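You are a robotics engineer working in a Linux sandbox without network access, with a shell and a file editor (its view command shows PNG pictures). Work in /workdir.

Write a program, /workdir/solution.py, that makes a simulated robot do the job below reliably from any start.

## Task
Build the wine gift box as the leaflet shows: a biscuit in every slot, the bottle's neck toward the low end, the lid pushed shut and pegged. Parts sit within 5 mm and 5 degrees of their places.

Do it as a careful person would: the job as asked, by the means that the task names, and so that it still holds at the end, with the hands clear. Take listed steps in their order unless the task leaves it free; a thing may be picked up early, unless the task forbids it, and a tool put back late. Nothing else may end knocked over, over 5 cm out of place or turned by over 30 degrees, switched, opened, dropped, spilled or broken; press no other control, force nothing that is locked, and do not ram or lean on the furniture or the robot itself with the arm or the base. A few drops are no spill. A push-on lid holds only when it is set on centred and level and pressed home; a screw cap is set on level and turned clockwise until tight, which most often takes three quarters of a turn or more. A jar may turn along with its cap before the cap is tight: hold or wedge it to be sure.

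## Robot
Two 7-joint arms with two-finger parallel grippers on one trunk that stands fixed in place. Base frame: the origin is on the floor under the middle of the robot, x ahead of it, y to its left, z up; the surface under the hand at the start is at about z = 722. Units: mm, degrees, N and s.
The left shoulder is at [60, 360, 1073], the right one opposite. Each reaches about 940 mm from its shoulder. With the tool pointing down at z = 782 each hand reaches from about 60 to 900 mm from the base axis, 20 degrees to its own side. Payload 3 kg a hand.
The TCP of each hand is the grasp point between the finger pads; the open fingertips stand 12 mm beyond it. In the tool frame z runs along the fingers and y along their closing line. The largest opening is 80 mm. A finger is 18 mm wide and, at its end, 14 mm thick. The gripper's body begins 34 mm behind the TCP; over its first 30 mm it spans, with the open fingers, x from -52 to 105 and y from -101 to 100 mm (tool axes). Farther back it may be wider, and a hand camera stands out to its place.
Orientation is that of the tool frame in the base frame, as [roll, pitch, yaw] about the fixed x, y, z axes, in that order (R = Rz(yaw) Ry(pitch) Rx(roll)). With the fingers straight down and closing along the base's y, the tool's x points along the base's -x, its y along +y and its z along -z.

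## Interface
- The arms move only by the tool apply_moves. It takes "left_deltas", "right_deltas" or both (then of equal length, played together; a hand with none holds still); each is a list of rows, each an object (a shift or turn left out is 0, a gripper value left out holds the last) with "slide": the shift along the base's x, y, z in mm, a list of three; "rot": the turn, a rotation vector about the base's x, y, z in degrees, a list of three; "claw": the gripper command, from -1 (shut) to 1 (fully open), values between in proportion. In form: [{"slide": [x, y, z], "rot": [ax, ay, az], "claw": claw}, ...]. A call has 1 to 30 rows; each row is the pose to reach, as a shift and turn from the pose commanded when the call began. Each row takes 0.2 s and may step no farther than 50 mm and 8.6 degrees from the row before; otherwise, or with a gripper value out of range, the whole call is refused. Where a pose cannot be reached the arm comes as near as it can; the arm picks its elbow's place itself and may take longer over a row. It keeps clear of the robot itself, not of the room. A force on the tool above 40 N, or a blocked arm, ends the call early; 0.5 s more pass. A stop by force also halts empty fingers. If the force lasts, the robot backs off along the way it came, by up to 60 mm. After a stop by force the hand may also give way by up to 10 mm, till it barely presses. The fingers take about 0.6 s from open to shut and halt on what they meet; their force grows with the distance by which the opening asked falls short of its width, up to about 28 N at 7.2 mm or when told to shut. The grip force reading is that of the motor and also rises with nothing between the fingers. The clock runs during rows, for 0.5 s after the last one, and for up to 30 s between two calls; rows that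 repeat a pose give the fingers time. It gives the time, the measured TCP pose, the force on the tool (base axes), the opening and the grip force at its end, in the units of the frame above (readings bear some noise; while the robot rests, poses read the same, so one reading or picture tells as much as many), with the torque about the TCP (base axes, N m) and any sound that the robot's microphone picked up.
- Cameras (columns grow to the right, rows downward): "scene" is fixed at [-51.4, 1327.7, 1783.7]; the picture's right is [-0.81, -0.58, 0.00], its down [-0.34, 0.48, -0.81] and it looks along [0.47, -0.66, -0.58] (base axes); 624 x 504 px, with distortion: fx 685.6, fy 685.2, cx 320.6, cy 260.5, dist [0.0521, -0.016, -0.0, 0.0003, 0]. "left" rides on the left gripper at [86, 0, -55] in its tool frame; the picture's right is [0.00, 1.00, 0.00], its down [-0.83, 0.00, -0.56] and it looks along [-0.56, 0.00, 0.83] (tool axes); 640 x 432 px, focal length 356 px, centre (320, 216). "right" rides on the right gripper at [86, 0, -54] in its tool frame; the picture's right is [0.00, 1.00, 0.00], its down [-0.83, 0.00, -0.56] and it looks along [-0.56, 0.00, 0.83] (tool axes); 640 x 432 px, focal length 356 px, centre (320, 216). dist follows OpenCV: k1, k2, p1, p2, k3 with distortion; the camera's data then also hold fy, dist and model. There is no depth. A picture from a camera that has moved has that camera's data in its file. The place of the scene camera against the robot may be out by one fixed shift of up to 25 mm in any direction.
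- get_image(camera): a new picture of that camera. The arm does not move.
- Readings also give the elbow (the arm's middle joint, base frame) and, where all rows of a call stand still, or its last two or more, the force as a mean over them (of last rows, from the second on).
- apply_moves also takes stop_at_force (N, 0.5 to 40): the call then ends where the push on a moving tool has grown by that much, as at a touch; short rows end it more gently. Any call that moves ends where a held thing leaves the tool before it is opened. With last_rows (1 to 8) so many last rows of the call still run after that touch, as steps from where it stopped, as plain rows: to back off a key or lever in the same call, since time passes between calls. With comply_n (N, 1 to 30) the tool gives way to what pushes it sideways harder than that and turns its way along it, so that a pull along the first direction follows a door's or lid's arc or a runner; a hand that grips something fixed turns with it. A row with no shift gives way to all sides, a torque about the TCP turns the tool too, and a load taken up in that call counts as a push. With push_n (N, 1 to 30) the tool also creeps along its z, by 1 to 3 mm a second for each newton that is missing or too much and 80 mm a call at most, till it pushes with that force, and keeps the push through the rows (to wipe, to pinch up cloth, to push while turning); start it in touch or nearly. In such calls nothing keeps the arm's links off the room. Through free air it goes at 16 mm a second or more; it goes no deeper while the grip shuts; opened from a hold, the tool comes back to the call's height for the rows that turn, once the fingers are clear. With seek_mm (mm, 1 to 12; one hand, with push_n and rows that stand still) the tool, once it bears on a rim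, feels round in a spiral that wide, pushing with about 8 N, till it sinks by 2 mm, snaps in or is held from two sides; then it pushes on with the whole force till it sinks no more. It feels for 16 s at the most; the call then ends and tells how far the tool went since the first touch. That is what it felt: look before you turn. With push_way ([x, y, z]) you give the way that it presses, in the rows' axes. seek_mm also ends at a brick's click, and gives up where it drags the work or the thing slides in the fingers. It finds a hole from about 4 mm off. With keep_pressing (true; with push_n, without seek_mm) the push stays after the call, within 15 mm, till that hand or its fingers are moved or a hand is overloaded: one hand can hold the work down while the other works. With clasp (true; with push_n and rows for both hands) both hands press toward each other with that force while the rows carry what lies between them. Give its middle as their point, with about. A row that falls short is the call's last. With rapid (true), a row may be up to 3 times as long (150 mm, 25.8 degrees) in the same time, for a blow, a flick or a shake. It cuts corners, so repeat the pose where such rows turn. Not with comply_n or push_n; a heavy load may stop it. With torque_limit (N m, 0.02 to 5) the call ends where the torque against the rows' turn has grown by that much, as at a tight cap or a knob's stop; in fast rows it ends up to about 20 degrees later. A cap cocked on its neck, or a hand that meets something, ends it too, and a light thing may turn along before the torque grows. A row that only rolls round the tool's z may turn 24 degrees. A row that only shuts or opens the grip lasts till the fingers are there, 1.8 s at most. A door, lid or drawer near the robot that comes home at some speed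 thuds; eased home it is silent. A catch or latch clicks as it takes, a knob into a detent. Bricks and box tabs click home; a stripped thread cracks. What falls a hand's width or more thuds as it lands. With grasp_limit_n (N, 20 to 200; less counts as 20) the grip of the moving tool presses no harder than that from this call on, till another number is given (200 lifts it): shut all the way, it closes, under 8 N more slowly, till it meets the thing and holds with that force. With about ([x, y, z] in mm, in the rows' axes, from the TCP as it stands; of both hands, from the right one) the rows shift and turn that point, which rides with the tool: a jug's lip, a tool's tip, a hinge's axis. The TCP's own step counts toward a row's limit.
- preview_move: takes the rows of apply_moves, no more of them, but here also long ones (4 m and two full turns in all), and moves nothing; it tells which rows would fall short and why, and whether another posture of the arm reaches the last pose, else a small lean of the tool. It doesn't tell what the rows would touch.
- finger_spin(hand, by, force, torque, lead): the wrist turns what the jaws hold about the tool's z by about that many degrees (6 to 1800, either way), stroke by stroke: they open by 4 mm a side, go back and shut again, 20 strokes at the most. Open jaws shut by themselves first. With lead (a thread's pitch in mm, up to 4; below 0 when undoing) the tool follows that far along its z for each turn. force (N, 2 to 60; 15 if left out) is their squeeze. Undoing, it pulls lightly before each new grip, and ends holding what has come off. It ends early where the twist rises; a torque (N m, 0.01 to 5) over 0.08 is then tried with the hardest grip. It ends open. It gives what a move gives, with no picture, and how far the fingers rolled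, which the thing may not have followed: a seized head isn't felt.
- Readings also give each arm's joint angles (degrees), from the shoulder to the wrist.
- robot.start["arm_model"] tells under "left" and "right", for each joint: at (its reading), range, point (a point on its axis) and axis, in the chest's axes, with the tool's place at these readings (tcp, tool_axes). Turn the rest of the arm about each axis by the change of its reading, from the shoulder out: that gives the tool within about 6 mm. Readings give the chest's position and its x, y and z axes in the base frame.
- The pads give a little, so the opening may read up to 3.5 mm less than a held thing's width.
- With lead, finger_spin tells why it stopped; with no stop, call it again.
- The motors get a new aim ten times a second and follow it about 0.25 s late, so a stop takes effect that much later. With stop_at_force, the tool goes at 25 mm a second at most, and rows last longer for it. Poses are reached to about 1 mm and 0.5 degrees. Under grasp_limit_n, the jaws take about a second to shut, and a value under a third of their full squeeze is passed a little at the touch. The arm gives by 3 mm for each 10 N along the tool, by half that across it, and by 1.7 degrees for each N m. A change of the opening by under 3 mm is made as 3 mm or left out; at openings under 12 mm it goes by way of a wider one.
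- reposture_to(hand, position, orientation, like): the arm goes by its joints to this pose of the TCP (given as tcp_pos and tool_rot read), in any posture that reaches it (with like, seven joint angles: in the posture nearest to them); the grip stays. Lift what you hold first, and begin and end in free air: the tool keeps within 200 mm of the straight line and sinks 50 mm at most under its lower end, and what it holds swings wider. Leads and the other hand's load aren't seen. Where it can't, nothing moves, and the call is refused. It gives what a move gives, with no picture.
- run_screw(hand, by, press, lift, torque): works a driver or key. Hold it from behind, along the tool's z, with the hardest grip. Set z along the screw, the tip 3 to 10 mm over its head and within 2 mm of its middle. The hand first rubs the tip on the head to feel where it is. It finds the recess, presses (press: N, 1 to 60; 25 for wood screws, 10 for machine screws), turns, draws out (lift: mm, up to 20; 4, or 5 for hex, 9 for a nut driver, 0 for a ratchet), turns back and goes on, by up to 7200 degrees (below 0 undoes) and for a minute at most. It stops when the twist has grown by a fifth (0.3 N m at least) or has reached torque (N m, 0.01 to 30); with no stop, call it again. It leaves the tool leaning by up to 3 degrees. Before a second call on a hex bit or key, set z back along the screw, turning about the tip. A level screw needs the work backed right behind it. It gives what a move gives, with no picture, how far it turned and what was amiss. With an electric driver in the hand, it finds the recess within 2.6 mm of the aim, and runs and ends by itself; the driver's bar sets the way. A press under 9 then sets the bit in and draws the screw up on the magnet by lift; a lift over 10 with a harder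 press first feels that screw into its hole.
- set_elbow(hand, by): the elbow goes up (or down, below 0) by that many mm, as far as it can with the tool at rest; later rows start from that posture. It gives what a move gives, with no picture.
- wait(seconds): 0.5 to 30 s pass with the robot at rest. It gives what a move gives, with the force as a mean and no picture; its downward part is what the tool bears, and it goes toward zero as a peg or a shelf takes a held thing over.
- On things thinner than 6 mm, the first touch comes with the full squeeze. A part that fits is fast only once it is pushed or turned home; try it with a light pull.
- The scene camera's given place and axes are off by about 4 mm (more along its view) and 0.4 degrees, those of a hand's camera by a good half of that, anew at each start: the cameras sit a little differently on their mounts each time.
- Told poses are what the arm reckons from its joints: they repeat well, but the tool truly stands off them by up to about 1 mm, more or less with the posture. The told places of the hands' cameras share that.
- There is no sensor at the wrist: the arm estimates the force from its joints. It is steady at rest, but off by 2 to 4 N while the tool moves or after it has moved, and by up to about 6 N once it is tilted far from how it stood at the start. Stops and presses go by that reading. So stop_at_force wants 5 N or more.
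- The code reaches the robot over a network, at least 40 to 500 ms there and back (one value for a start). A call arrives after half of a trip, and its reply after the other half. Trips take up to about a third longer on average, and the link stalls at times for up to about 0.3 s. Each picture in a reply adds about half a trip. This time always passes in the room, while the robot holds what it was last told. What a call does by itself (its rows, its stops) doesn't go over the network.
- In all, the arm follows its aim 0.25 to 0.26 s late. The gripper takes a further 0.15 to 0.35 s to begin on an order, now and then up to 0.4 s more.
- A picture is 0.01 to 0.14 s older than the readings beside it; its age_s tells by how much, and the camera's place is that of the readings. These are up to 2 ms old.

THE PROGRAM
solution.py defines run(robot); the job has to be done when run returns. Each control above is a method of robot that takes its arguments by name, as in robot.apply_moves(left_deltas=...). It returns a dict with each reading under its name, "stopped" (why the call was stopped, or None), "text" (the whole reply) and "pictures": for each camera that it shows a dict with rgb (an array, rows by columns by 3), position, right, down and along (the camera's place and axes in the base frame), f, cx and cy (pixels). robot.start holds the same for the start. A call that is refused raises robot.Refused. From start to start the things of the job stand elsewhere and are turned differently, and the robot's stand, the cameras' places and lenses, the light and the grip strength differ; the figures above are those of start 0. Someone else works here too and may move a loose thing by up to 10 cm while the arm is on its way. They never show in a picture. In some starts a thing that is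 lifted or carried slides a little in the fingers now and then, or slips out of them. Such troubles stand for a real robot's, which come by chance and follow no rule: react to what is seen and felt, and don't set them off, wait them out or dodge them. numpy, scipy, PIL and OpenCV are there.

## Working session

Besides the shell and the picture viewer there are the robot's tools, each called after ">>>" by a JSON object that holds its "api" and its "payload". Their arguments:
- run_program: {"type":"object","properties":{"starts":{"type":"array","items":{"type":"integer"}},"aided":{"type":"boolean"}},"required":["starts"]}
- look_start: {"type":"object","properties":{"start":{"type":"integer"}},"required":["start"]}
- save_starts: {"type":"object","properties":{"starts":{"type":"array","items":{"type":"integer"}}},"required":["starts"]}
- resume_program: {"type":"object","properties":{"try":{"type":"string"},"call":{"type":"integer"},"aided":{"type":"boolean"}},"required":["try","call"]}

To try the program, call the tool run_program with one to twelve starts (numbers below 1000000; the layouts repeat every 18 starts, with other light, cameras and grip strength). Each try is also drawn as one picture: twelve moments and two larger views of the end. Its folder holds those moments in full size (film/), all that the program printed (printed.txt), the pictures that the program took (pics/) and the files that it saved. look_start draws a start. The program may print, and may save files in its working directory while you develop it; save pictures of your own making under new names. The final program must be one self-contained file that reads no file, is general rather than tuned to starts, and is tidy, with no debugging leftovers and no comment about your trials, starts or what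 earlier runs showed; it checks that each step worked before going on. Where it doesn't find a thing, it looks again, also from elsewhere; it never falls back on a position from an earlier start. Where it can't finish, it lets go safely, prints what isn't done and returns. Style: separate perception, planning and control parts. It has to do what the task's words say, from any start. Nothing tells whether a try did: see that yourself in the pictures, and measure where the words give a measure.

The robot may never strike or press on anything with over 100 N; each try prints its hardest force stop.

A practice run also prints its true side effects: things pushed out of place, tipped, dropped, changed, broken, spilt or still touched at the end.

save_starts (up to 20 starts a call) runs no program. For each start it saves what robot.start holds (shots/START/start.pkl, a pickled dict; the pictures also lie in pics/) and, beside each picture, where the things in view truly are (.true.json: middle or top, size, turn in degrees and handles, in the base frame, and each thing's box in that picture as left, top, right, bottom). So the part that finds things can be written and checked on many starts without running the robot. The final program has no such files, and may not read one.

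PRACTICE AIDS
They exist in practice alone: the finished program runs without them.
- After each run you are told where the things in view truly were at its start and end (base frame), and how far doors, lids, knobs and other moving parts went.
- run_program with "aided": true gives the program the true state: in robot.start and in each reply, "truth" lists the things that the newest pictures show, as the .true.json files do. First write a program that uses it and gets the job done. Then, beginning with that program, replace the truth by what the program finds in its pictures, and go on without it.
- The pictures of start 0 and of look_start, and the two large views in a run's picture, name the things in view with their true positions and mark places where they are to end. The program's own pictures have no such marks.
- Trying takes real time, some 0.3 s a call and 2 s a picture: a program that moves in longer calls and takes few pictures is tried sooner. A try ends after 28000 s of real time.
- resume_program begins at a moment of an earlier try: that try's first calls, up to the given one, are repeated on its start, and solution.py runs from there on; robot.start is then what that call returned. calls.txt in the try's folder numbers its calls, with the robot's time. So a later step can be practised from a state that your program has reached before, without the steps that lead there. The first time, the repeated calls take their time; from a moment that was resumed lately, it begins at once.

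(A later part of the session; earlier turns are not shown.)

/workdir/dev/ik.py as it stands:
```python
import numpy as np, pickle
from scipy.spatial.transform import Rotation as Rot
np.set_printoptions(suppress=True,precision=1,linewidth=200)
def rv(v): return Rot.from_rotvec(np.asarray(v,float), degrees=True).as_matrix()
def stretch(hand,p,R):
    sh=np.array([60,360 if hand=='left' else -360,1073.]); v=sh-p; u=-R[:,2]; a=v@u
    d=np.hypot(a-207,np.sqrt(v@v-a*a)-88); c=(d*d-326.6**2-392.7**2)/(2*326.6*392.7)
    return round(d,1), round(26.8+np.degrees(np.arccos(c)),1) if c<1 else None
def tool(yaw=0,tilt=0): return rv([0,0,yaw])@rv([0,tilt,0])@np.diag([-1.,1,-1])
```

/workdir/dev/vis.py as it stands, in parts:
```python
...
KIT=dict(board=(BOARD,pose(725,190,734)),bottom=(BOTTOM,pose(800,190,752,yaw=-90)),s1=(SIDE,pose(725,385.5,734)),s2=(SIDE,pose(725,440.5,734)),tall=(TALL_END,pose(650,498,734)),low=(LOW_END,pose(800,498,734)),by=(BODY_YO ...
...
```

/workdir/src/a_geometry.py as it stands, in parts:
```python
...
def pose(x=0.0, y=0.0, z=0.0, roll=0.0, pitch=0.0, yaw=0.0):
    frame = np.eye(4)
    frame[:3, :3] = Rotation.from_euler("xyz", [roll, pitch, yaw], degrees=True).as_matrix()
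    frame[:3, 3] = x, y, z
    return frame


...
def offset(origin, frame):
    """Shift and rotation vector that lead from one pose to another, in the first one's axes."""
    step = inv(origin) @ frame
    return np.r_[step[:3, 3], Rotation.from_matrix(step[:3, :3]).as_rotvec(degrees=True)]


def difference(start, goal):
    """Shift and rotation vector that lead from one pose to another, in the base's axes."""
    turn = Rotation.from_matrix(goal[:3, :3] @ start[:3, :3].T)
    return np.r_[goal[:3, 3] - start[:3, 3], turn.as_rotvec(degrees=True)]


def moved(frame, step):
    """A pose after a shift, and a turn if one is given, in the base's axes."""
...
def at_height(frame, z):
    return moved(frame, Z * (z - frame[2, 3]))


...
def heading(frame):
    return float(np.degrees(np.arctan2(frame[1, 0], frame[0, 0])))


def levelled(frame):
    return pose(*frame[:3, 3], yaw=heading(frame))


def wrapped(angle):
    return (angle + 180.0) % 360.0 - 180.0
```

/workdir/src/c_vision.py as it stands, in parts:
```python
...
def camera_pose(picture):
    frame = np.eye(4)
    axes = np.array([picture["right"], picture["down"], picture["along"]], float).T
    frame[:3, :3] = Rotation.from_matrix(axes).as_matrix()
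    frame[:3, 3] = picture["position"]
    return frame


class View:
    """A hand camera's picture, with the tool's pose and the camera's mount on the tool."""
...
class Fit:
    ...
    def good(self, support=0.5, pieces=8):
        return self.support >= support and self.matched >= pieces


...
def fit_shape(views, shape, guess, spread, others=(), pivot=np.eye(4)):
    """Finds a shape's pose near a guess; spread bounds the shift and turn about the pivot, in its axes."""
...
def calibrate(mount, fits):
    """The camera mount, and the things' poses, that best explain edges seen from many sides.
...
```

View /tmp/m2.png

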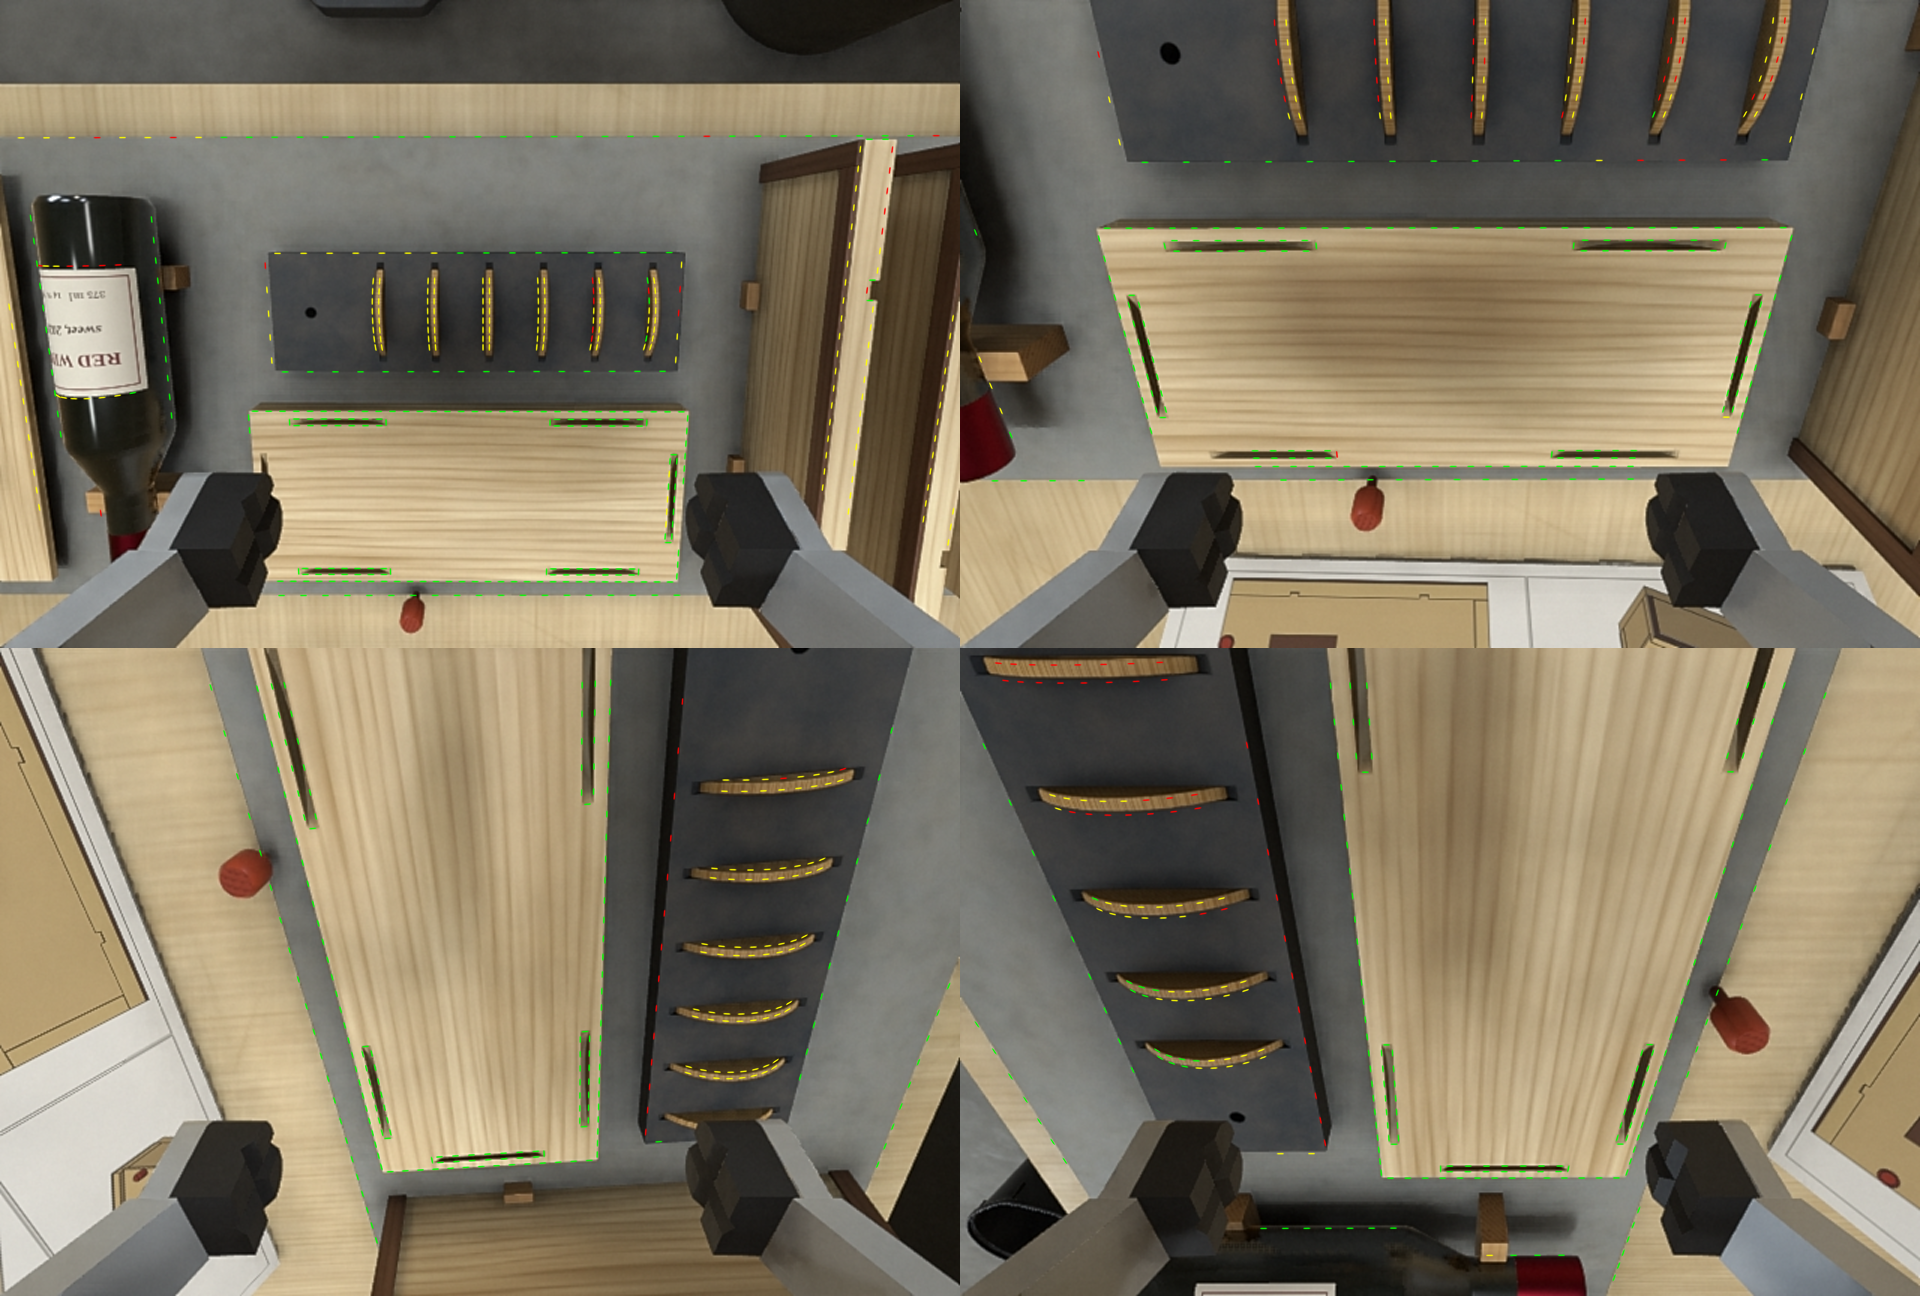

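```bash
cd /workdir
cat > /tmp/t3.py <<'EOF'
import json,glob,pickle
exec(open('/workdir/dev/ik.py').read())
for s in range(18):
    P={tuple(t['centre']) for f in glob.glob(f'shots/{s}/pics/*.true.json') for t in json.load(open(f))['things'] if 'peg' in t['name']}
    st=pickle.load(open(f'shots/{s}/start.pkl','rb'))
    print(s,P,st['left_tcp_pos'],st['right_tcp_pos'],st['left_tool_rot'],st['right_tool_rot'],[round(st['pictures'][c]['f']) for c in('left','right')],['dist' in st['pictures'][c] for c in('left','right')])
for t in (0,-10,-12,-15,-20): print(t,stretch('left',np.array([872,190,753.]),tool(0,t)),stretch('left',np.array([872,215,753.]),tool(0,t)))
for t in (0,15,20,25,30): print(t,[stretch('left',np.array([829.5,y,765.]),tool(90,t)) for y in (100,105,115)])
print(st['arm_model']['left'])
EOF
python3 /tmp/t3.py
```

```text
0 {(673.0, 56.0, 750.0)} [518.4, 420.6, 976.2] [613.0, 4.5, 1000.3] [180.0, 0.0, -180.0] [180.0, 0.0, 180.0] [356, 356] [False, False]
1 {(569.0, 295.0, 750.0)} [434.2, 425.1, 1003.1] [483.6, -37.3, 1050.3] [180.0, 0.0, 179.9] [-180.0, 0.1, -180.0] [356, 356] [False, False]
2 {(883.0, 151.0, 750.0)} [416.0, 380.4, 1029.4] [480.6, -64.7, 1031.6] [179.9, 0.0, 180.0] [-179.9, -0.1, 180.0] [356, 356] [False, False]
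3 {(566.0, 148.0, 750.0)} [453.4, 469.5, 1023.8] [591.4, -17.6, 1037.0] [-180.0, 0.0, 180.0] [179.9, 0.1, 179.9] [356, 356] [False, False]
4 {(561.0, 213.0, 738.0)} [466.2, 396.5, 993.2] [408.6, -39.4, 1051.5] [-180.0, 0.0, -179.9] [179.9, 0.0, -180.0] [356, 356] [False, False]
5 {(594.0, 239.0, 750.0)} [252.8, 732.8, 995.5] [558.4, -1.2, 1009.6] [-179.9, 0.0, -179.9] [-180.0, 0.0, 180.0] [356, 356] [False, False]
6 {(619.0, 156.0, 750.0)} [512.6, 399.3, 1072.5] [483.8, -40.7, 991.0] [179.9, 0.0, 179.9] [-180.0, 0.0, -180.0] [356, 356] [False, False]
7 {(560.0, 193.0, 738.0)} [428.0, 410.6, 1083.0] [530.9, -15.8, 1041.8] [-180.0, 0.0, -179.9] [-180.0, 0.0, -180.0] [356, 356] [False, False]
8 {(567.0, 125.0, 750.0)} [479.9, 501.8, 1050.4] [483.6, -42.7, 1013.9] [180.0, 0.0, -179.9] [179.9, 0.0, 179.9] [356, 356] [False, False]
9 {(625.0, 122.0, 750.0)} [507.7, 395.4, 1074.7] [407.1, -52.6, 1071.6] [-180.0, 0.0, -180.0] [179.9, 0.0, -179.9] [356, 356] [False, False]
10 {(575.0, 131.0, 750.0)} [449.0, 441.5, 1048.8] [483.1, -45.6, 978.0] [180.0, 0.0, 180.0] [-180.0, 0.0, 180.0] [356, 356] [False, False]
11 {(571.0, 189.0, 750.0)} [391.8, 438.2, 1004.1] [521.6, -1.0, 1052.0] [-180.0, 0.0, -180.0] [-179.9, -0.1, 180.0] [356, 356] [False, False]
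12 {(595.0, 289.0, 750.0)} [451.9, 449.8, 1077.4] [550.5, 10.6, 1014.2] [180.0, 0.0, 180.0] [-180.0, 0.0, -180.0] [356, 356] [False, False]
13 {(610.0, 72.0, 750.0)} [489.7, 494.7, 975.3] [538.1, -28.0, 1051.2] [180.0, 0.0, -180.0] [180.0, 0.0, 179.9] [356, 356] [False, False]
14 {(596.0, 241.0, 750.0)} [402.6, 415.6, 1071.4] [407.8, -45.3, 1051.7] [180.0, 0.0, -180.0] [-180.0, 0.0, -180.0] [356, 356] [False, False]
15 {(619.0, 262.0, 750.0)} [253.3, 733.0, 1066.8] [563.6, 15.0, 1058.0] [-180.0, 0.1, -179.9] [180.0, 0.0, -180.0] [356, 356] [False, False]
16 {(591.0, 281.0, 750.0)} [516.8, 428.7, 997.6] [562.8, 16.3, 1024.6] [-179.9, 0.0, 180.0] [180.0, 0.0, 180.0] [356, 356] [False, False]
17 {(681.0, 347.0, 750.0)} [391.2, 421.0, 1004.3] [547.1, -1.9, 985.0] [-179.9, 0.0, -179.7] [-180.0, 0.0, 180.0] [356, 356] [False, False]
0 (np.float64(750.2), None) (np.float64(745.5), None)
-10 (np.float64(719.8), None) (np.float64(714.9), np.float64(39.5))
-12 (np.float64(714.3), np.float64(40.4)) (np.float64(709.4), np.float64(45.9))
-15 (np.float64(706.6), np.float64(48.5)) (np.float64(701.7), np.float64(52.3))
-20 (np.float64(694.9), np.float64(56.9)) (np.float64(690.0), np.float64(59.8))
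0 [(np.float64(731.2), None), (np.float64(729.7), None), (np.float64(726.6), None)]
15 [(np.float64(717.9), np.float64(33.9)), (np.float64(716.6), np.float64(36.7)), (np.float64(714.1), np.float64(40.6))]
20 [(np.float64(714.8), np.float64(39.7)), (np.float64(713.6), np.float64(41.3)), (np.float64(711.3), np.float64(44.0))]
25 [(np.float64(712.3), np.float64(42.8)), (np.float64(711.2), np.float64(44.1)), (np.float64(709.1), np.float64(46.2))]
30 [(np.float64(710.6), np.float64(44.7)), (np.float64(709.5), np.float64(45.8)), (np.float64(707.6), np.float64(47.6))]
{'at': [-12.55, -33.4, 2.16, 161.3, 1.61, 52.11, -11.44], 'range': [[-164.0, 164.0], [-99.0, 99.0], [-164.0, 164.0], [6.0, 174.0], [-164.0, 164.0], [-33.0, 179.0], [-209.0, 119.0]], 'point': [[60.0, 360.0, 0.0], [60.0, 360.0, 0.0], [-109.8, 322.2, 263.8], [-42.0, 334.1, 309.2], [304.8, 403.5, 138.3], [304.8, 403.5, 138.3], [391.0, 421.3, 31.3]], 'axis': [[0.0, 0.0, -1.0], [-0.2173, 0.9761, 0.0], [0.5374, 0.1196, -0.8348], [-0.1864, 0.9822, 0.0208], [-0.7727, -0.1596, 0.6144], [-0.2034, 0.9791, -0.0014], [-0.0001, 0.0015, 1.0]], 'slides': [False, False, False, False, False, False, False], 'tcp': [391.0, 421.1, -68.7], 'tool_axes': [[-1.0, -0.0052, 0.0], [-0.0052, 1.0, -0.0015], [0.0001, -0.0015, -1.0]]}
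```

```bash
cd /workdir; python3 - <<'EOF'
import pickle
st=pickle.load(open('shots/3/start.pkl','rb'))
print(st['arm_model']['right']['range'],st['arm_model']['right']['axis'],st['arm_model']['right']['at'])
EOF
grep -h -i -E "stopped|sank|first touch|felt|left the|slid" runs/00[456]*/printed.txt | cut -c1-330 | sort | uniq | head -12
cd src; cat > e_hand.py <<'EOF'
# ======================================================================================
# Control: one hand
# ======================================================================================

ROW_TIME = 0.2


class Trouble(Exception):
    """A step did not go as planned."""


class Blocked(Trouble):
    """The hand met something, or could not reach its goal."""


class Dropped(Trouble):
    """The held part left the fingers."""


class Hand:
    def __init__(self, robot, name):
        self.robot, self.name = robot, name
        self.reading = robot.start
        self.mount = inv(self.tool) @ camera_pose(robot.start["pictures"][name])
        self.held_width = None

    @property
    def tool(self):
        return pose(*self.reading[self.name + "_tcp_pos"], *self.reading[self.name + "_tool_rot"])

    @property
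    def gap(self):
        return self.reading[self.name + "_finger_gap"]

    @property
    def force(self):
        return np.array(self.reading[self.name + "_wrist_force"], float)

    def play(self, rows, **options):
        """Runs rows of motion; returns whether something stopped them."""
        self.reading = self.robot.apply_moves(**{self.name + "_deltas": rows}, **options)
        trace(self, rows, options)  #D
        if self.held_width is not None and self.gap < min(0.6 * self.held_width, self.held_width - 1.5):
            self.held_width = None
            raise Dropped("the part slipped out of the fingers")
        return bool(self.reading["stopped"])

    def follow(self, goals, speed=200.0, turn=40.0, rest=0, **options):
        """Moves through the poses on straight lines; returns whether something stopped the hand."""
        path = [self.tool]
        for goal in goals:
            start = path[-1]
            step = difference(start, goal)
            count = int(np.ceil(max(norm(step[:3]) / speed, norm(step[3:]) / turn, 1e-3) / ROW_TIME))
            paces = np.r_[0.3, 0.7, np.ones(count - 2), 0.7, 0.3] if count > 2 else np.ones(count)
            path += [moved(start, share * step) for share in np.cumsum(paces) / paces.sum()]
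        path += path[-1:] * rest
        for first in range(0, len(path) - 1, 30):
            steps = [difference(path[first], frame) for frame in path[first + 1:first + 31]]
            rows = [{"slide": step[:3].tolist(), "rot": step[3:].tolist()} for step in steps]
            if self.play(rows, **options):
                return True
        return False

    def move(self, *goals, **options):
        """Moves through free air."""
        stopped = self.follow(goals, **options)
        miss = difference(self.tool, goals[-1])
        if stopped or norm(miss[:3]) > 12 or norm(miss[3:]) > 5:
            raise Blocked(f"the {self.name} hand stopped {norm(miss[:3]):.0f} mm short: {self.reading['stopped']}")

    def shift(self, step, **options):
        return self.follow([moved(self.tool, step)], **options)

    def settle(self, goal, within=0.3, tries=4):
        """Corrects the small error that a move leaves."""
        for _ in range(tries):
            miss = difference(self.tool, goal)
            if np.abs(miss[:2]).max() <= within and abs(miss[2]) <= 2 * within and norm(miss[3:]) <= 0.7 * within:
                return
            self.move(moved(self.tool, 0.85 * miss), speed=60.0, rest=1)

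    def set_gap(self, gap, **options):
        self.held_width = None
        self.play([{"claw": float(np.clip(gap / 40 - 1, -1, 1))}], **options)

    def close_on(self, width):
        """Shuts the fingers; returns whether they hold something of this width."""
        self.set_gap(0)
        self.play([{}, {}])
        if -3.6 <= self.gap - width <= 1.5 and self.gap > 0.45 * width:
            self.held_width = self.gap
        return self.held_width is not None

    def look(self):
        picture = self.robot.get_image(camera=self.name)["pictures"][self.name]
        keep(self, picture)  #D
        return View(picture, self.tool, self.mount, self.gap)


EOF
cat > ../dev/debug.py <<'EOF'
# ---- development harness
import pickle as _pk, time as _time, os as _os
np.set_printoptions(suppress=True, precision=2, linewidth=220)
_S = dict(calls=0, shots=[], quiet=False, t0=_time.time(), checks=[])
def v6(T): return np.r_[T[:3, 3], Rotation.from_matrix(T[:3, :3]).as_euler('xyz', degrees=True)]
def log(*a):
    with open('log.txt', 'a') as f: print(*a, file=f)
def say(*a):
    log('>>', *a); print(*a)
def trace(h, rows, options):
    r = h.reading; n = h.name; last = rows[-1]
    extra = {k: v for k, v in r.items() if 'sound' in k or 'since' in k}
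    log(f"#{_S['calls']} t{r['time']} {n[0]} n{len(rows)}", np.array(last.get('slide', [])), np.array(last.get('rot', [])), last.get('claw', ''), options or '', '->', np.array(r[n + '_tcp_pos']), np.array(r[n + '_tool_rot']),
        'F', np.array(r[n + '_wrist_force']), 'T', np.array(r[n + '_torque']), 'gap', r[n + '_finger_gap'], r[n + '_finger_force'], 'q4,7', r[n + '_joint angles'][3], r[n + '_joint angles'][6], r['stopped'] or '', extra or '')
    if r['stopped'] or 'seek_mm' in options: log('   TEXT', ' | '.join(l for l in r['text'].splitlines() if not l.startswith(('left_', 'right_', 'chest', 'time'))))
def keep(h, picture):
    log(f"#{_S['calls']} picture {len(_S['shots'])}", h.name)
    _S['shots'].append(dict(picture=picture, tool=h.tool, mount=h.mount, gap=h.gap, hand=h.name, call=_S['calls'], truth=_S.get('truth')))
def truth(*names):
    for t in _S.get('truth') or []:
        if any(n in t['name'] for n in names): log('   truth', t['name'], t['centre'], t['yaw'], t['tilt'])
def show(what, fit, ref=None):
    log('   fit', what, v6(fit.frame) if ref is None else offset(ref, fit.frame), 'doubt', fit.doubt, f'{fit.matched:.0f}/{fit.visible}')
class _Counted:
    def __init__(s, robot): s._r = robot
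    def __getattr__(s, k):
        v = getattr(s._r, k)
        if k in ('start', 'Refused') or not callable(v): return v
        def call(*a, **kw):
            _S['calls'] += 1
            r = v(*a, **kw)
            if k == 'get_image': _S['truth'] = r.get('truth')
            return r
        return call
def checkpoint(job, label):
    _S['checks'].append(dict(label=label, call=_S['calls'], state=job_state(job)))
    _pk.dump(_S['checks'], open('checks.pkl', 'wb')); say(f"== {label} at call {_S['calls']} t={job.left.reading['time']} real {_time.time() - _S['t0']:.0f}")
def job_state(job):
    return dict(mounts={h.name: h.mount.tolist() for h in (job.left, job.right)}, parts={p.name: (None if p.frame is None else p.frame.tolist(), p.seated) for p in job.kit.parts})
def restore(job, state):
    for h in (job.left, job.right): h.mount = np.array(state['mounts'][h.name])
    for p in job.kit.parts:
        if p.name in state['parts']:
            f, p.seated = state['parts'][p.name]; p.frame = None if f is None else np.array(f)
def dev_run(robot, body):
    if RESUME:
        _S['calls'] = RESUME['call']
        r = robot.wait(seconds=0.5); st = dict(r); st['arm_model'] = RESUME['arm_model']
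        st['pictures'] = {n: dict(position=[0, 0, 0], right=[1, 0, 0], down=[0, 1, 0], along=[0, 0, 1]) for n in ('left', 'right')}
        _S['calls'] += 1
    c = _Counted(robot)
    if RESUME: c.start = st
    try: body(c)
    finally:
        _pk.dump(_S['shots'], open('shots.pkl', 'wb')); print('real', round(_time.time() - _S['t0']), 'calls', _S['calls'], 'pictures', len(_S['shots']))
EOF
cat > ../dev/build.py <<'EOF'
"""build.py [final] | build.py [resume RUN LABEL] [stop LABEL] [extra FILE]"""
import sys,glob,re,pickle
a=sys.argv[1:]
src=''.join(open(f).read() for f in sorted(glob.glob('/workdir/src/*.py')))
if 'final' in a:
    src=''.join(l for l in src.splitlines(True) if not l.rstrip().endswith('#D'))
else:
    res=None
    if 'resume' in a:
        run,label=a[a.index('resume')+1:][:2]; d=glob.glob(f'/workdir/runs/{run}*')[0]
        res=[c for c in pickle.load(open(d+'/checks.pkl','rb')) if c['label']==label][0]; res['arm_model']=None; print('resume',d.split('/')[-1],'call',res['call'])
    src+='\n'+open('/workdir/dev/debug.py').read()+f"\nRESUME={res!r}\nSTOP={(a[a.index('stop')+1] if 'stop' in a else None)!r}\n"
    src+="_run=run\n"
    if 'extra' in a: src+=open(a[a.index('extra')+1]).read()
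    src+="def run(robot): dev_run(robot,_run)\n"
open('/workdir/solution.py','w').write(src); compile(src,'solution.py','exec'); print(len(src.splitlines()),'lines')
EOF
```

```text
[[-164.0, 164.0], [-99.0, 99.0], [-164.0, 164.0], [6.0, 174.0], [-164.0, 164.0], [-33.0, 179.0], [-209.0, 119.0]] [[0.0, 0.0, 1.0], [-0.4736, 0.8807, 0.0], [0.245, 0.1317, 0.9605], [-0.5453, 0.8379, 0.0242], [0.7312, 0.4896, -0.475], [-0.5562, 0.8311, 0.0005], [0.0012, 0.0014, -1.0]] [28.27, 16.15, 4.99, 102.28, -1.54, 61.53, 33.9]
STOPPED
left go [800 340 752] err [ 5.4 -1.1 12.7] [-0.3  0.9 -1.5] F [2.5, -0.3, 5.8] q [1.6, 60.0, 0.1, 70.5, -0.3, 50.3, 0.3] stopped in row 7 (left hand): the force on the tool changed by as much as was asked; the commanded pose now lies on the row's line, as far along as the tool got
left go [800 350 752] err [ 0.6 -0.4 39.1] [ 0.4 -0.1  0. ] F [-2.0, -1.2, 2.4] q [-4.5, 55.7, 7.3, 75.0, -8.4, 49.7, 5.0] stopped in row 4 (left hand): the force on the tool passed its limit at 40 N (the readings are from after the stop); the commanded pose is now the measured one
left go [800.2 343.  764.4] err [ 4.   2.4 24.5] [ 2.4 -0.9  0.9] F [-2.5, -0.6, 1.2] q [-2.3, 56.1, 5.4, 74.6, -9.7, 48.9, 8.0] stopped in row 27 (left hand): the force on the tool passed its limit at 42 N (the readings are from after the stop); the commanded pose is now the measured one
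left go [801.1 341.4 761.7] err [ 5.   0.1 26.7] [ 2.6 -0.9  0.7] F [-1.7, -0.7, 3.5] q [-1.3, 56.5, 4.7, 74.0, -10.1, 49.0, 8.7] stopped in row 27 (left hand): the force on the tool passed its limit at 43 N (the readings are from after the stop); the commanded pose is now the measured one
left go [801.5 340.4 760.9] err [ 6.  -1.  26.7] [ 3.2 -0.8  0.6] F [-2.1, -1.9, 4.5] q [-0.6, 57.0, 4.1, 73.0, -10.5, 49.5, 9.2] stopped in row 25 (left hand): the force on the tool passed its limit at 41 N (the readings are from after the stop); the commanded pose is now the measured one
left go [801.8 339.9 760.7] err [ 7.  -2.  26.9] [ 3.1 -0.9  0.4] F [-2.9, -1.2, 4.4] q [-0.3, 57.2, 4.0, 72.6, -10.4, 49.6, 9.1] stopped in row 25 (left hand): the force on the tool passed its limit at 40 N (the readings are from after the stop); the commanded pose is now the measured one
left go [802.1 339.5 760.7] err [ 8.  -3.3 26.5] [ 3.3 -0.8  0.1] F [-3.3, 0.0, 5.6] q [0.0, 57.5, 3.8, 72.1, -10.4, 49.9, 8.9] stopped in row 26 (left hand): the force on the tool passed its limit at 40 N (the readings are from after the stop); the commanded pose is now the measured one
left go [802.5 339.1 760.6] err [ 8.4 -2.8 26.3] [ 3.6 -0.6 -0.1] F [-1.5, -0.1, 4.3] q [0.2, 57.9, 3.5, 71.4, -10.4, 50.4, 8.7] stopped in row 27 (left hand): the force on the tool passed its limit at 40 N (the readings are from after the stop); the commanded pose is now the measured one
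left go [802.7 339.1 760.5] err [ 9.  -2.7 26.8] [ 3.2 -0.5 -0.3] F [-3.7, -1.9, 5.8] q [0.2, 58.2, 3.6, 70.7, -10.1, 51.0, 8.1] stopped in row 27 (left hand): the force on the tool passed its limit at 41 N (the readings are from after the stop); the commanded pose is now the measured one
left go [802.8 339.1 760.3] err [ 9.9 -3.2 26.4] [ 3.4 -0.7 -0.5] F [-4.1, -3.0, 6.5] q [4.7, 58.3, -2.9, 70.6, -3.2, 50.5, 4.5] stopped in row 27 (left hand): the force on the tool passed its limit at 40 N (the readings are from after the stop); the commanded pose is now the measured one
left go [802.8 339.2 759.3] err [10.6 -3.1 24.1] [ 3.2  0.4 -1.7] F [3.3, -0.1, 5.2] q [4.3, 59.5, -2.5, 68.5, -2.9, 52.6, 2.7] stopped in row 25 (left hand): the force on the tool passed its limit at 40 N (the readings are from after the stop); the commanded pose is now the measured one
```

```bash
cd /workdir/src; cat > d_plan.py <<'EOF'
# ======================================================================================
# Planning: the kit, where each part belongs, and how a hand can take it
# ======================================================================================

DOWN = pose(roll=180, yaw=180)


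def tool_pose(x=0.0, y=0.0, z=0.0, yaw=0.0, lean=0.0):
    """Fingers down; at yaw 0 the camera is on the robot's side, and a positive lean raises it."""
    return pose(x, y, z, pitch=lean, yaw=yaw) @ DOWN


def tool_yaw(tool):
    """The tool's yaw, within the range that the wrist can turn through."""
    return wrapped(heading(tool @ DOWN) + 50) - 50


@dataclass(eq=False)
class Part:
    name: str
    shape: Shape
    home: np.ndarray            # its holder, in the board's frame
    seat: np.ndarray = None     # its place, in the box's frame
    grip: np.ndarray = None     # the tool's pose, in the part's frame
    width: float = 0.0          # between the fingers
    frame: np.ndarray = None    # where it is thought to be
    seated: bool = False


class Kit:
    def __init__(self):
        self.board = Part("board", BOARD, pose())
        self.bottom = Part("bottom", BOTTOM, pose(75, 0, BOTTOM_THICKNESS, yaw=-90))
        slots = [pose(SIDE_SLOT_X, SIDE_Y, yaw=180), pose(END_X, yaw=90), pose(SIDE_SLOT_X, -SIDE_Y),
                 pose(-SIDE_SLOT_X, SIDE_Y, yaw=180), pose(-END_X, yaw=90), pose(-SIDE_SLOT_X, -SIDE_Y, yaw=180)]
        self.biscuits = [Part(f"biscuit {k + 1}", BISCUIT, pose(-50, 34 * k - 55, 15.5), slot, tool_pose(z=14), 4)
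                         for k, slot in enumerate(slots)]
        self.sides = [
            Part("near side", SIDE, pose(0, 195.5), pose(0, -SIDE_Y), tool_pose(0, -1.5, 80), 18),
            Part("far side", SIDE, pose(0, 250.5), pose(0, SIDE_Y, yaw=180), tool_pose(0, -1.5, 80), 18)]
        self.ends = [
            Part("tall end", TALL_END, pose(-75, 308), pose(-END_X, yaw=90), tool_pose(z=84), 15),
            Part("low end", LOW_END, pose(75, 308), pose(END_X, yaw=90), tool_pose(z=68), 15)]
        self.yokes = [
            Part("body yoke", BODY_YOKE, pose(-75, 365), pose(-YOKE_X, yaw=90), tool_pose(z=15), 9),
            Part("neck yoke", NECK_YOKE, pose(75, 365), pose(YOKE_X, yaw=90), tool_pose(z=26), 9)]
        self.bottle = Part("bottle", BOTTLE, pose(0, -215, 35), pose(z=40.5), tool_pose(-25, 0, 6), 57)
        self.lid = Part("lid", LID, pose(0, -335, 14), pose(8, 0, LID_Z), tool_pose(45, 0, 20), 18)
        self.parts = [self.board, self.bottom, *self.biscuits, *self.sides, *self.ends, *self.yokes,
                      self.bottle, self.lid]

    def lay_out(self, board):
        for part in self.parts:
            part.frame = board @ part.home

    def move_box(self, frame):
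        change = frame @ inv(self.bottom.frame)
        for part in self.parts:
            if part.seated or part is self.bottom:
                part.frame = change @ part.frame

    def seat_of(self, part):
        return self.bottom.frame @ part.seat

    def bodies(self, *without):
        return [(part.shape, part.frame) for part in self.parts if part not in without and part.frame is not None]


EOF
cat > f_job.py <<'EOF'
class Job:
    def __init__(self, robot):
        self.left, self.right = Hand(robot, "left"), Hand(robot, "right")
        self.kit = Kit()

    def travel(self, hand, goal, height=0.0, **options):
        start = hand.tool
        height = max(height, start[2, 3], goal[2, 3])
        above, over = at_height(start, height), at_height(goal, height)
        path = [above, over, goal]
        if abs(tool_yaw(goal) - tool_yaw(start)) > 150:
            path.insert(1, tool_pose(*(above[:3, 3] + over[:3, 3]) / 2, (tool_yaw(goal) + tool_yaw(start)) / 2))
        path = [frame for frame, last in zip(path, [start, *path]) if norm(difference(last, frame)) > 0.01] or [goal]
        hand.move(*path, rest=2, **options)

    def survey(self):
        kit, hand = self.kit, self.left
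        self.travel(self.right, tool_pose(480, -250, 1000))
        kit.lay_out(pose(725, 190, 734))
        views = []
        for x, y, z, yaw, lean in [(-40, 0, 150, 0, 12), (-40, 0, 80, 0, 0), (-30, -10, 110, 45, 0), (-20, -30, 110, 88, 0), (-30, 20, 110, -45, 0), (-20, 30, 110, -92, 0), (-40, 10, 140, -150, 0)]:
            self.travel(hand, moved(tool_pose(x, y, z, yaw, lean), kit.bottom.frame[:3, 3]))
            views.append(hand.look())
        for spread in [(8, 8, 4, 0.5, 0.5, 2), (2, 2, 2, 0.3, 0.3, 0.5)]:
            fits = [fit_shape([view], BOTTOM, kit.bottom.frame, spread, kit.bodies(kit.bottom)) for view in views]
            hand.mount, (kit.bottom.frame,) = calibrate(hand.mount, [[fit for fit in fits if fit.good()]])
        for fit in fits: show("cal", fit, kit.bottom.frame)  #D
        fit = fit_shape(views, BOARD, kit.board.frame, (6, 6, 3, 0, 0, 1), kit.bodies(kit.board))
        show("board", fit); log(v6(kit.bottom.frame), v6(hand.mount))  #D
        bottom = kit.bottom.frame
        kit.lay_out(fit.frame)
        kit.bottom.frame = bottom

    def see_box(self, view, spread=(5, 5, 1.5, 0, 0, 2)):
        kit = self.kit
        fit = fit_shape([view], BOTTOM, kit.bottom.frame, spread, kit.bodies(kit.bottom))
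        show("box", fit); truth("bottom")  #D
        if fit.good():
            kit.move_box(fit.frame)
        return fit.good()

    def drag(self):
        kit, hand = self.kit, self.left
        start = kit.bottom.frame @ tool_pose(-12, 61 + 20, 3, 90, -13)
        hand.set_gap(80)
        self.travel(hand, moved(start, 40 * Z), 860)
        self.see_box(hand.look())
        hand.move(start, speed=80)
        hand.shift(-X * (9 + 22), speed=20, stop_at_force=15)
        hand.move(moved(hand.tool, 5 * X), moved(hand.tool, 5 * X + 50 * Z), speed=80)
        self.travel(hand, kit.bottom.frame @ tool_pose(0, -40, 110, 90))
        kit.move_box(moved(kit.bottom.frame, -22 * X))
        self.see_box(hand.look(), (10, 10, 1.5, 0, 0, 4))

    def take(self, hand, part, height, lean=0.0, opening=14.0, lift=30.0):
        kit = self.kit
        grip = part.grip @ pose(pitch=lean)
        hand.set_gap(part.width + opening)
        self.travel(hand, moved(part.frame @ grip, (45 if part.shape is not BISCUIT else 25) * Z), height)
        view = hand.look()
        fit = fit_shape([view], part.shape, part.frame, (4, 4, 1.5, 0.5, 0.5, 2), kit.bodies(part))
        show(part.name, fit); truth(part.name.split()[-1])  #D
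        if fit.good():
            part.frame = levelled(fit.frame)
        goal = part.frame @ grip
        hand.move(moved(goal, 14 * Z), speed=100)
        hand.settle(moved(goal, 14 * Z), 0.5)
        hand.move(goal, speed=50, stop_at_force=15)
        hand.settle(goal, 0.5)
        if not hand.close_on(part.width):
            raise Trouble(f"missed the {part.name}")
        self.hold = inv(hand.tool) @ part.frame
        hand.move(moved(hand.tool, lift * Z), speed=60)

    def see_held(self, hand, part, view, spread=(6, 1.5, 4, 0.2, 6, 0.8)):
        fit = fit_shape([view], part.shape, view.tool @ self.hold, spread, self.kit.bodies(part), pivot=inv(self.hold))
        log("   held", offset(view.tool, fit.frame @ inv(self.hold)), fit.doubt, f"{fit.matched:.0f}/{fit.visible}")  #D
        if fit.good():
            self.hold = inv(view.tool) @ fit.frame
        part.frame = view.tool @ self.hold

    def align(self, hand, part, rise, spread):
        for attempt in range(2):
            view = hand.look()
            part.frame = view.tool @ self.hold
            self.see_held(hand, part, view, spread)
            self.see_box(view)
            goal = moved(self.kit.seat_of(part), rise * Z) @ inv(self.hold)
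            miss = difference(hand.tool, goal)
            log("   miss", miss)  #D
            hand.settle(goal, 0.2)
            if norm(miss) < 2:
                break

    def lower(self, hand, part, rise, speed=12.0):
        """Lowers the held part to this height over its seat; returns how far it stays above that."""
        goal = (self.kit.seat_of(part) @ inv(self.hold))[2, 3] + rise
        hand.shift(Z * (goal - hand.tool[2, 3]), speed=speed, stop_at_force=8)
        left = hand.tool[2, 3] - goal
        log("   lowered to", rise, "left", left)  #D
        return left

    def enter(self, hand, part, rim):
        if self.lower(hand, part, rim - 3.5) > 1.8:
            say("   seek", part.name)  #D
            hand.shift(2 * Z)
            hand.play([{}, {}], push_n=8, seek_mm=4)
            log("   after seek", (hand.tool @ self.hold)[2, 3] - self.kit.seat_of(part)[2, 3])  #D
            return False
        return True

    def release(self, hand, part, opening=10.0, lift=30.0):
        part.frame, part.seated = self.kit.seat_of(part), True
        hand.set_gap(part.width + opening)
        hand.move(moved(hand.tool, lift * Z), speed=80, rest=2)
        view = hand.look()
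        self.see_box(view)
        fit = fit_shape([view], part.shape, part.frame, (4, 4, 4, 2, 2, 2), self.kit.bodies(part))
        show("seated " + part.name, fit, self.kit.seat_of(part)); truth(part.name.split()[-1])  #D

    def park(self):
        hand, part = self.left, self.kit.sides[0]
        self.take(hand, part, 880, lift=110)
        spot = self.kit.board.frame @ pose(-45, 480, -12)
        self.travel(hand, moved(spot, 8 * Z) @ inv(self.hold), 925)
        self.see_held(hand, part, hand.look())
        hand.settle(moved(spot, 5 * Z) @ inv(self.hold))
        hand.shift(-8 * Z, speed=8, stop_at_force=6)
        part.frame = levelled(hand.tool @ self.hold)
        hand.set_gap(40)
        hand.move(moved(hand.tool, 60 * Z), speed=100)

    def biscuit(self, k):
        hand, part = self.left, self.kit.biscuits[k]
        self.take(hand, part, 800 if k else 880, lean=25 if k == 0 else 0)
        self.travel(hand, moved(self.kit.seat_of(part), 16 * Z) @ inv(self.hold), 800, turn=40)
        self.align(hand, part, 15, (0, 1.5, 0, 0, 0, 0.5))
        self.enter(hand, part, 11.5)
        self.lower(hand, part, -1)
        self.release(hand, part)

    def side(self, k):
        hand, part = self.left, self.kit.sides[k]
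        self.take(hand, part, 880, lift=60)
        self.travel(hand, moved(self.kit.seat_of(part), 17 * Z) @ inv(self.hold), 945, turn=25)
        self.align(hand, part, 15, (6, 1.5, 4, 0.2, 6, 0.8))
        self.enter(hand, part, 11.5)
        self.lower(hand, part, -2)
        self.release(hand, part, lift=50)

    def end(self, k):
        hand, part = self.left, self.kit.ends[k]
        self.take(hand, part, 900, lift=60)
        self.travel(hand, moved(self.kit.seat_of(part), 96 * Z) @ inv(self.hold), 945)
        self.align(hand, part, 94, (6, 1.5, 4, 0.2, 6, 0.8))
        self.enter(hand, part, 90)
        self.lower(hand, part, 15, speed=25)
        self.align(hand, part, 15, (2, 1.5, 2, 0.2, 2, 0.8))
        self.enter(hand, part, 11.5)
        self.lower(hand, part, -2)
        self.release(hand, part, lift=60)

    def yoke(self, k):
        hand, part = self.left, self.kit.yokes[k]
        self.take(hand, part, 900, lift=60)
        self.travel(hand, moved(self.kit.seat_of(part), 96 * Z) @ inv(self.hold), 900)
        self.align(hand, part, 94, (3, 1.5, 2, 0.2, 3, 0.8))
        self.enter(hand, part, 90)
        self.enter(hand, part, 76)
        self.lower(hand, part, 58 - part.grip[2, 3], speed=25)
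        self.release(hand, part, lift=80)


def run(robot):
    job = Job(robot)
    steps = [("survey", job.survey), ("drag", job.drag), ("park", job.park)]
    steps += [(f"b{k}", lambda k=k: job.biscuit(k)) for k in range(6)]
    steps += [("s1", lambda: job.side(1)), ("s0", lambda: job.side(0))]
    steps += [(f"e{k}", lambda k=k: job.end(k)) for k in range(2)] + [(f"y{k}", lambda k=k: job.yoke(k)) for k in range(2)]
    if RESUME:
        restore(job, RESUME["state"]); steps = steps[[s[0] for s in steps].index(RESUME["label"]) + 1:]
    try:
        for label, step in steps:
            step()
            checkpoint(job, label)
            if label == STOP: break
    except Trouble as trouble:
        say("trouble:", trouble)
EOF
cd ..; python3 - <<'EOF'
exec(open('dev/vis.py').read()); exec(open('src/d_plan.py').read())
k=Kit(); k.lay_out(pose(725,190,734))
for p in k.parts[2:]:
    for lean in ([0,25] if p is k.biscuits[0] else [0]):
        g=p.grip@pose(pitch=lean); a=p.frame@g; b=k.seat_of(p)@g; print(p.name,a[:3,3],round(tool_yaw(a)),a[:3,2],'->',b[:3,3],round(tool_yaw(b)),b[:3,2])
s=k.bottom.frame @ tool_pose(-12, 61 + 20, 3, 90, -13); print(s[:3,3],tool_yaw(s),s[:3,2])
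EOF
python3 dev/build.py
```

```text
biscuit 1 [675.  135.  763.5] 0 [ 0.  0. -1.] -> [853.5 105.  766. ] 90 [-0.  0. -1.]
biscuit 1 [675.  135.  763.5] 0 [-0.42  0.   -0.91] -> [853.5 105.  766. ] 90 [-0.   -0.42 -0.91]
biscuit 2 [675.  169.  763.5] 0 [ 0.  0. -1.] -> [800.   54.5 766. ] 0 [ 0.  0. -1.]
biscuit 3 [675.  203.  763.5] 0 [ 0.  0. -1.] -> [746.5 105.  766. ] -90 [ 0.  0. -1.]
biscuit 4 [675.  237.  763.5] 0 [ 0.  0. -1.] -> [853.5 275.  766. ] 90 [-0.  0. -1.]
biscuit 5 [675.  271.  763.5] 0 [ 0.  0. -1.] -> [800.  325.5 766. ] 0 [ 0.  0. -1.]
biscuit 6 [675.  305.  763.5] 0 [ 0.  0. -1.] -> [746.5 275.  766. ] 90 [-0.  0. -1.]
near side [725. 384. 814.] 0 [ 0.  0. -1.] -> [745. 190. 832.] -90 [ 0.  0. -1.]
far side [725. 439. 814.] 0 [ 0.  0. -1.] -> [855. 190. 832.] 90 [-0.  0. -1.]
tall end [650. 498. 818.] 0 [ 0.  0. -1.] -> [800.  325.5 836. ] 0 [ 0.  0. -1.]
low end [800. 498. 802.] 0 [ 0.  0. -1.] -> [800.   54.5 820. ] 0 [ 0.  0. -1.]
body yoke [650. 555. 749.] 0 [ 0.  0. -1.] -> [800. 262. 767.] 0 [ 0.  0. -1.]
neck yoke [800. 555. 760.] 0 [ 0.  0. -1.] -> [800. 118. 778.] 0 [ 0.  0. -1.]
bottle [700. -25. 775.] 0 [ 0.  0. -1.] -> [800.  215.  798.5] -90 [ 0.  0. -1.]
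lid [ 770. -145.  768.] 0 [ 0.  0. -1.] -> [800.  137.  846.5] -90 [ 0.  0. -1.]
[881. 202. 755.] 0.0 [ 0.22  0.   -0.97]
906 lines
```

```bash
cd /workdir; sed -i 's/tool_pose(-12, 61 + 20, 3, 90, -13)/tool_pose(-12, 61 + 15, 3, 90, -15)/; s/hand.shift(-X \* (9 + 22), speed=20/hand.shift(-X * (6.5 + 23), speed=20/; s/kit.bottom.frame, -22 \* X/kit.bottom.frame, -23 * X/' src/f_job.py; python3 dev/build.py
```

```text
906 lines
```

>>> {"api": "run_program", "payload": {"starts": [3], "aided": true}}

```text
start 3: the program ran to its end; ended at 527 s after 332 calls; force stops 0; side effects: none; picture: runs/007_start3/film.png
truly, at the start (base frame, mm): beech biscuit middle [675.0, 305.0, 749.0], turned 0.0 degrees; beech biscuit middle [675.0, 271.0, 749.0], turned 0.0 degrees; beech biscuit middle [675.0, 237.0, 749.0], turned 0.0 degrees; beech biscuit middle [675.0, 203.0, 749.0], turned 0.0 degrees; beech biscuit middle [675.0, 169.0, 749.0], turned 0.0 degrees; beech biscuit middle [675.0, 135.0, 749.0], turned 0.0 degrees; trimmed box side middle [725.0, 384.0, 779.0], turned 0.0 degrees; trimmed box side middle [725.0, 439.0, 779.0], turned 0.0 degrees; tall box end middle [650.0, 498.0, 779.0], turned 0.0 degrees; low box end middle [800.0, 498.0, 771.0], turned 0.0 degrees; walnut body yoke middle [650.0, 555.0, 754.0], turned 0.0 degrees; walnut neck yoke middle [800.0, 555.0, 761.0], turned 0.0 degrees; small wine bottle middle [725.0, -25.0, 769.0], turned 0.0 degrees; thin pine lid middle [725.0, -145.0, 759.0], turned 0.0 degrees; red lid peg middle [566.0, 148.0, 750.0], turned -95.0 degrees; gift box parts board middle [725.0, 190.0, 743.0], turned -90.0 degrees
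truly, at the end (base frame, mm): trimmed box side middle [718.0, 189.0, 797.0], turned -91.0 degrees; trimmed box side middle [834.0, 189.0, 797.0], turned 89.0 degrees; tall box end middle [779.0, 325.0, 797.0], turned 0.0 degrees; low box end middle [777.0, 54.0, 789.0], turned -1.0 degrees; walnut body yoke middle [778.0, 261.0, 772.0], turned 0.0 degrees; walnut neck yoke middle [772.0, 118.0, 833.0], turned 2.0 degrees; small wine bottle middle [725.0, -25.0, 769.0], turned 0.0 degrees; thin pine lid middle [725.0, -145.0, 759.0], turned 0.0 degrees; red lid peg middle [566.0, 148.0, 750.0], turned -95.0 degrees; slotted box bottom middle [778.0, 190.0, 743.0], turned -91.0 degrees; gift box parts board middle [725.0, 190.0, 743.0], turned -90.0 degrees; gift box leaflet middle [1044.0, 207.0, 855.0], turned -102.0 degrees
== survey at call 15 t=29.6 real 30
== drag at call 23 t=49.6 real 47
== park at call 43 t=81.2 real 81
== b0 at call 64 t=113.6 real 119
== b1 at call 84 t=142.5 real 148
== b2 at call 104 t=171.9 real 178
== b3 at call 125 t=203.3 real 210
== b4 at call 144 t=230.6 real 237
== b5 at call 166 t=261.2 real 264
== s1 at call 190 t=301.2 real 304
== s0 at call 216 t=342.6 real 345
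== e0 at call 245 t=387.1 real 393
== e1 at call 277 t=435.0 real 456
   seek body yoke
== y0 at call 305 t=482.6 real 502
   seek neck yoke
== y1 at call 332 t=526.9 real 559
real 559 calls 332 pictures 54
```

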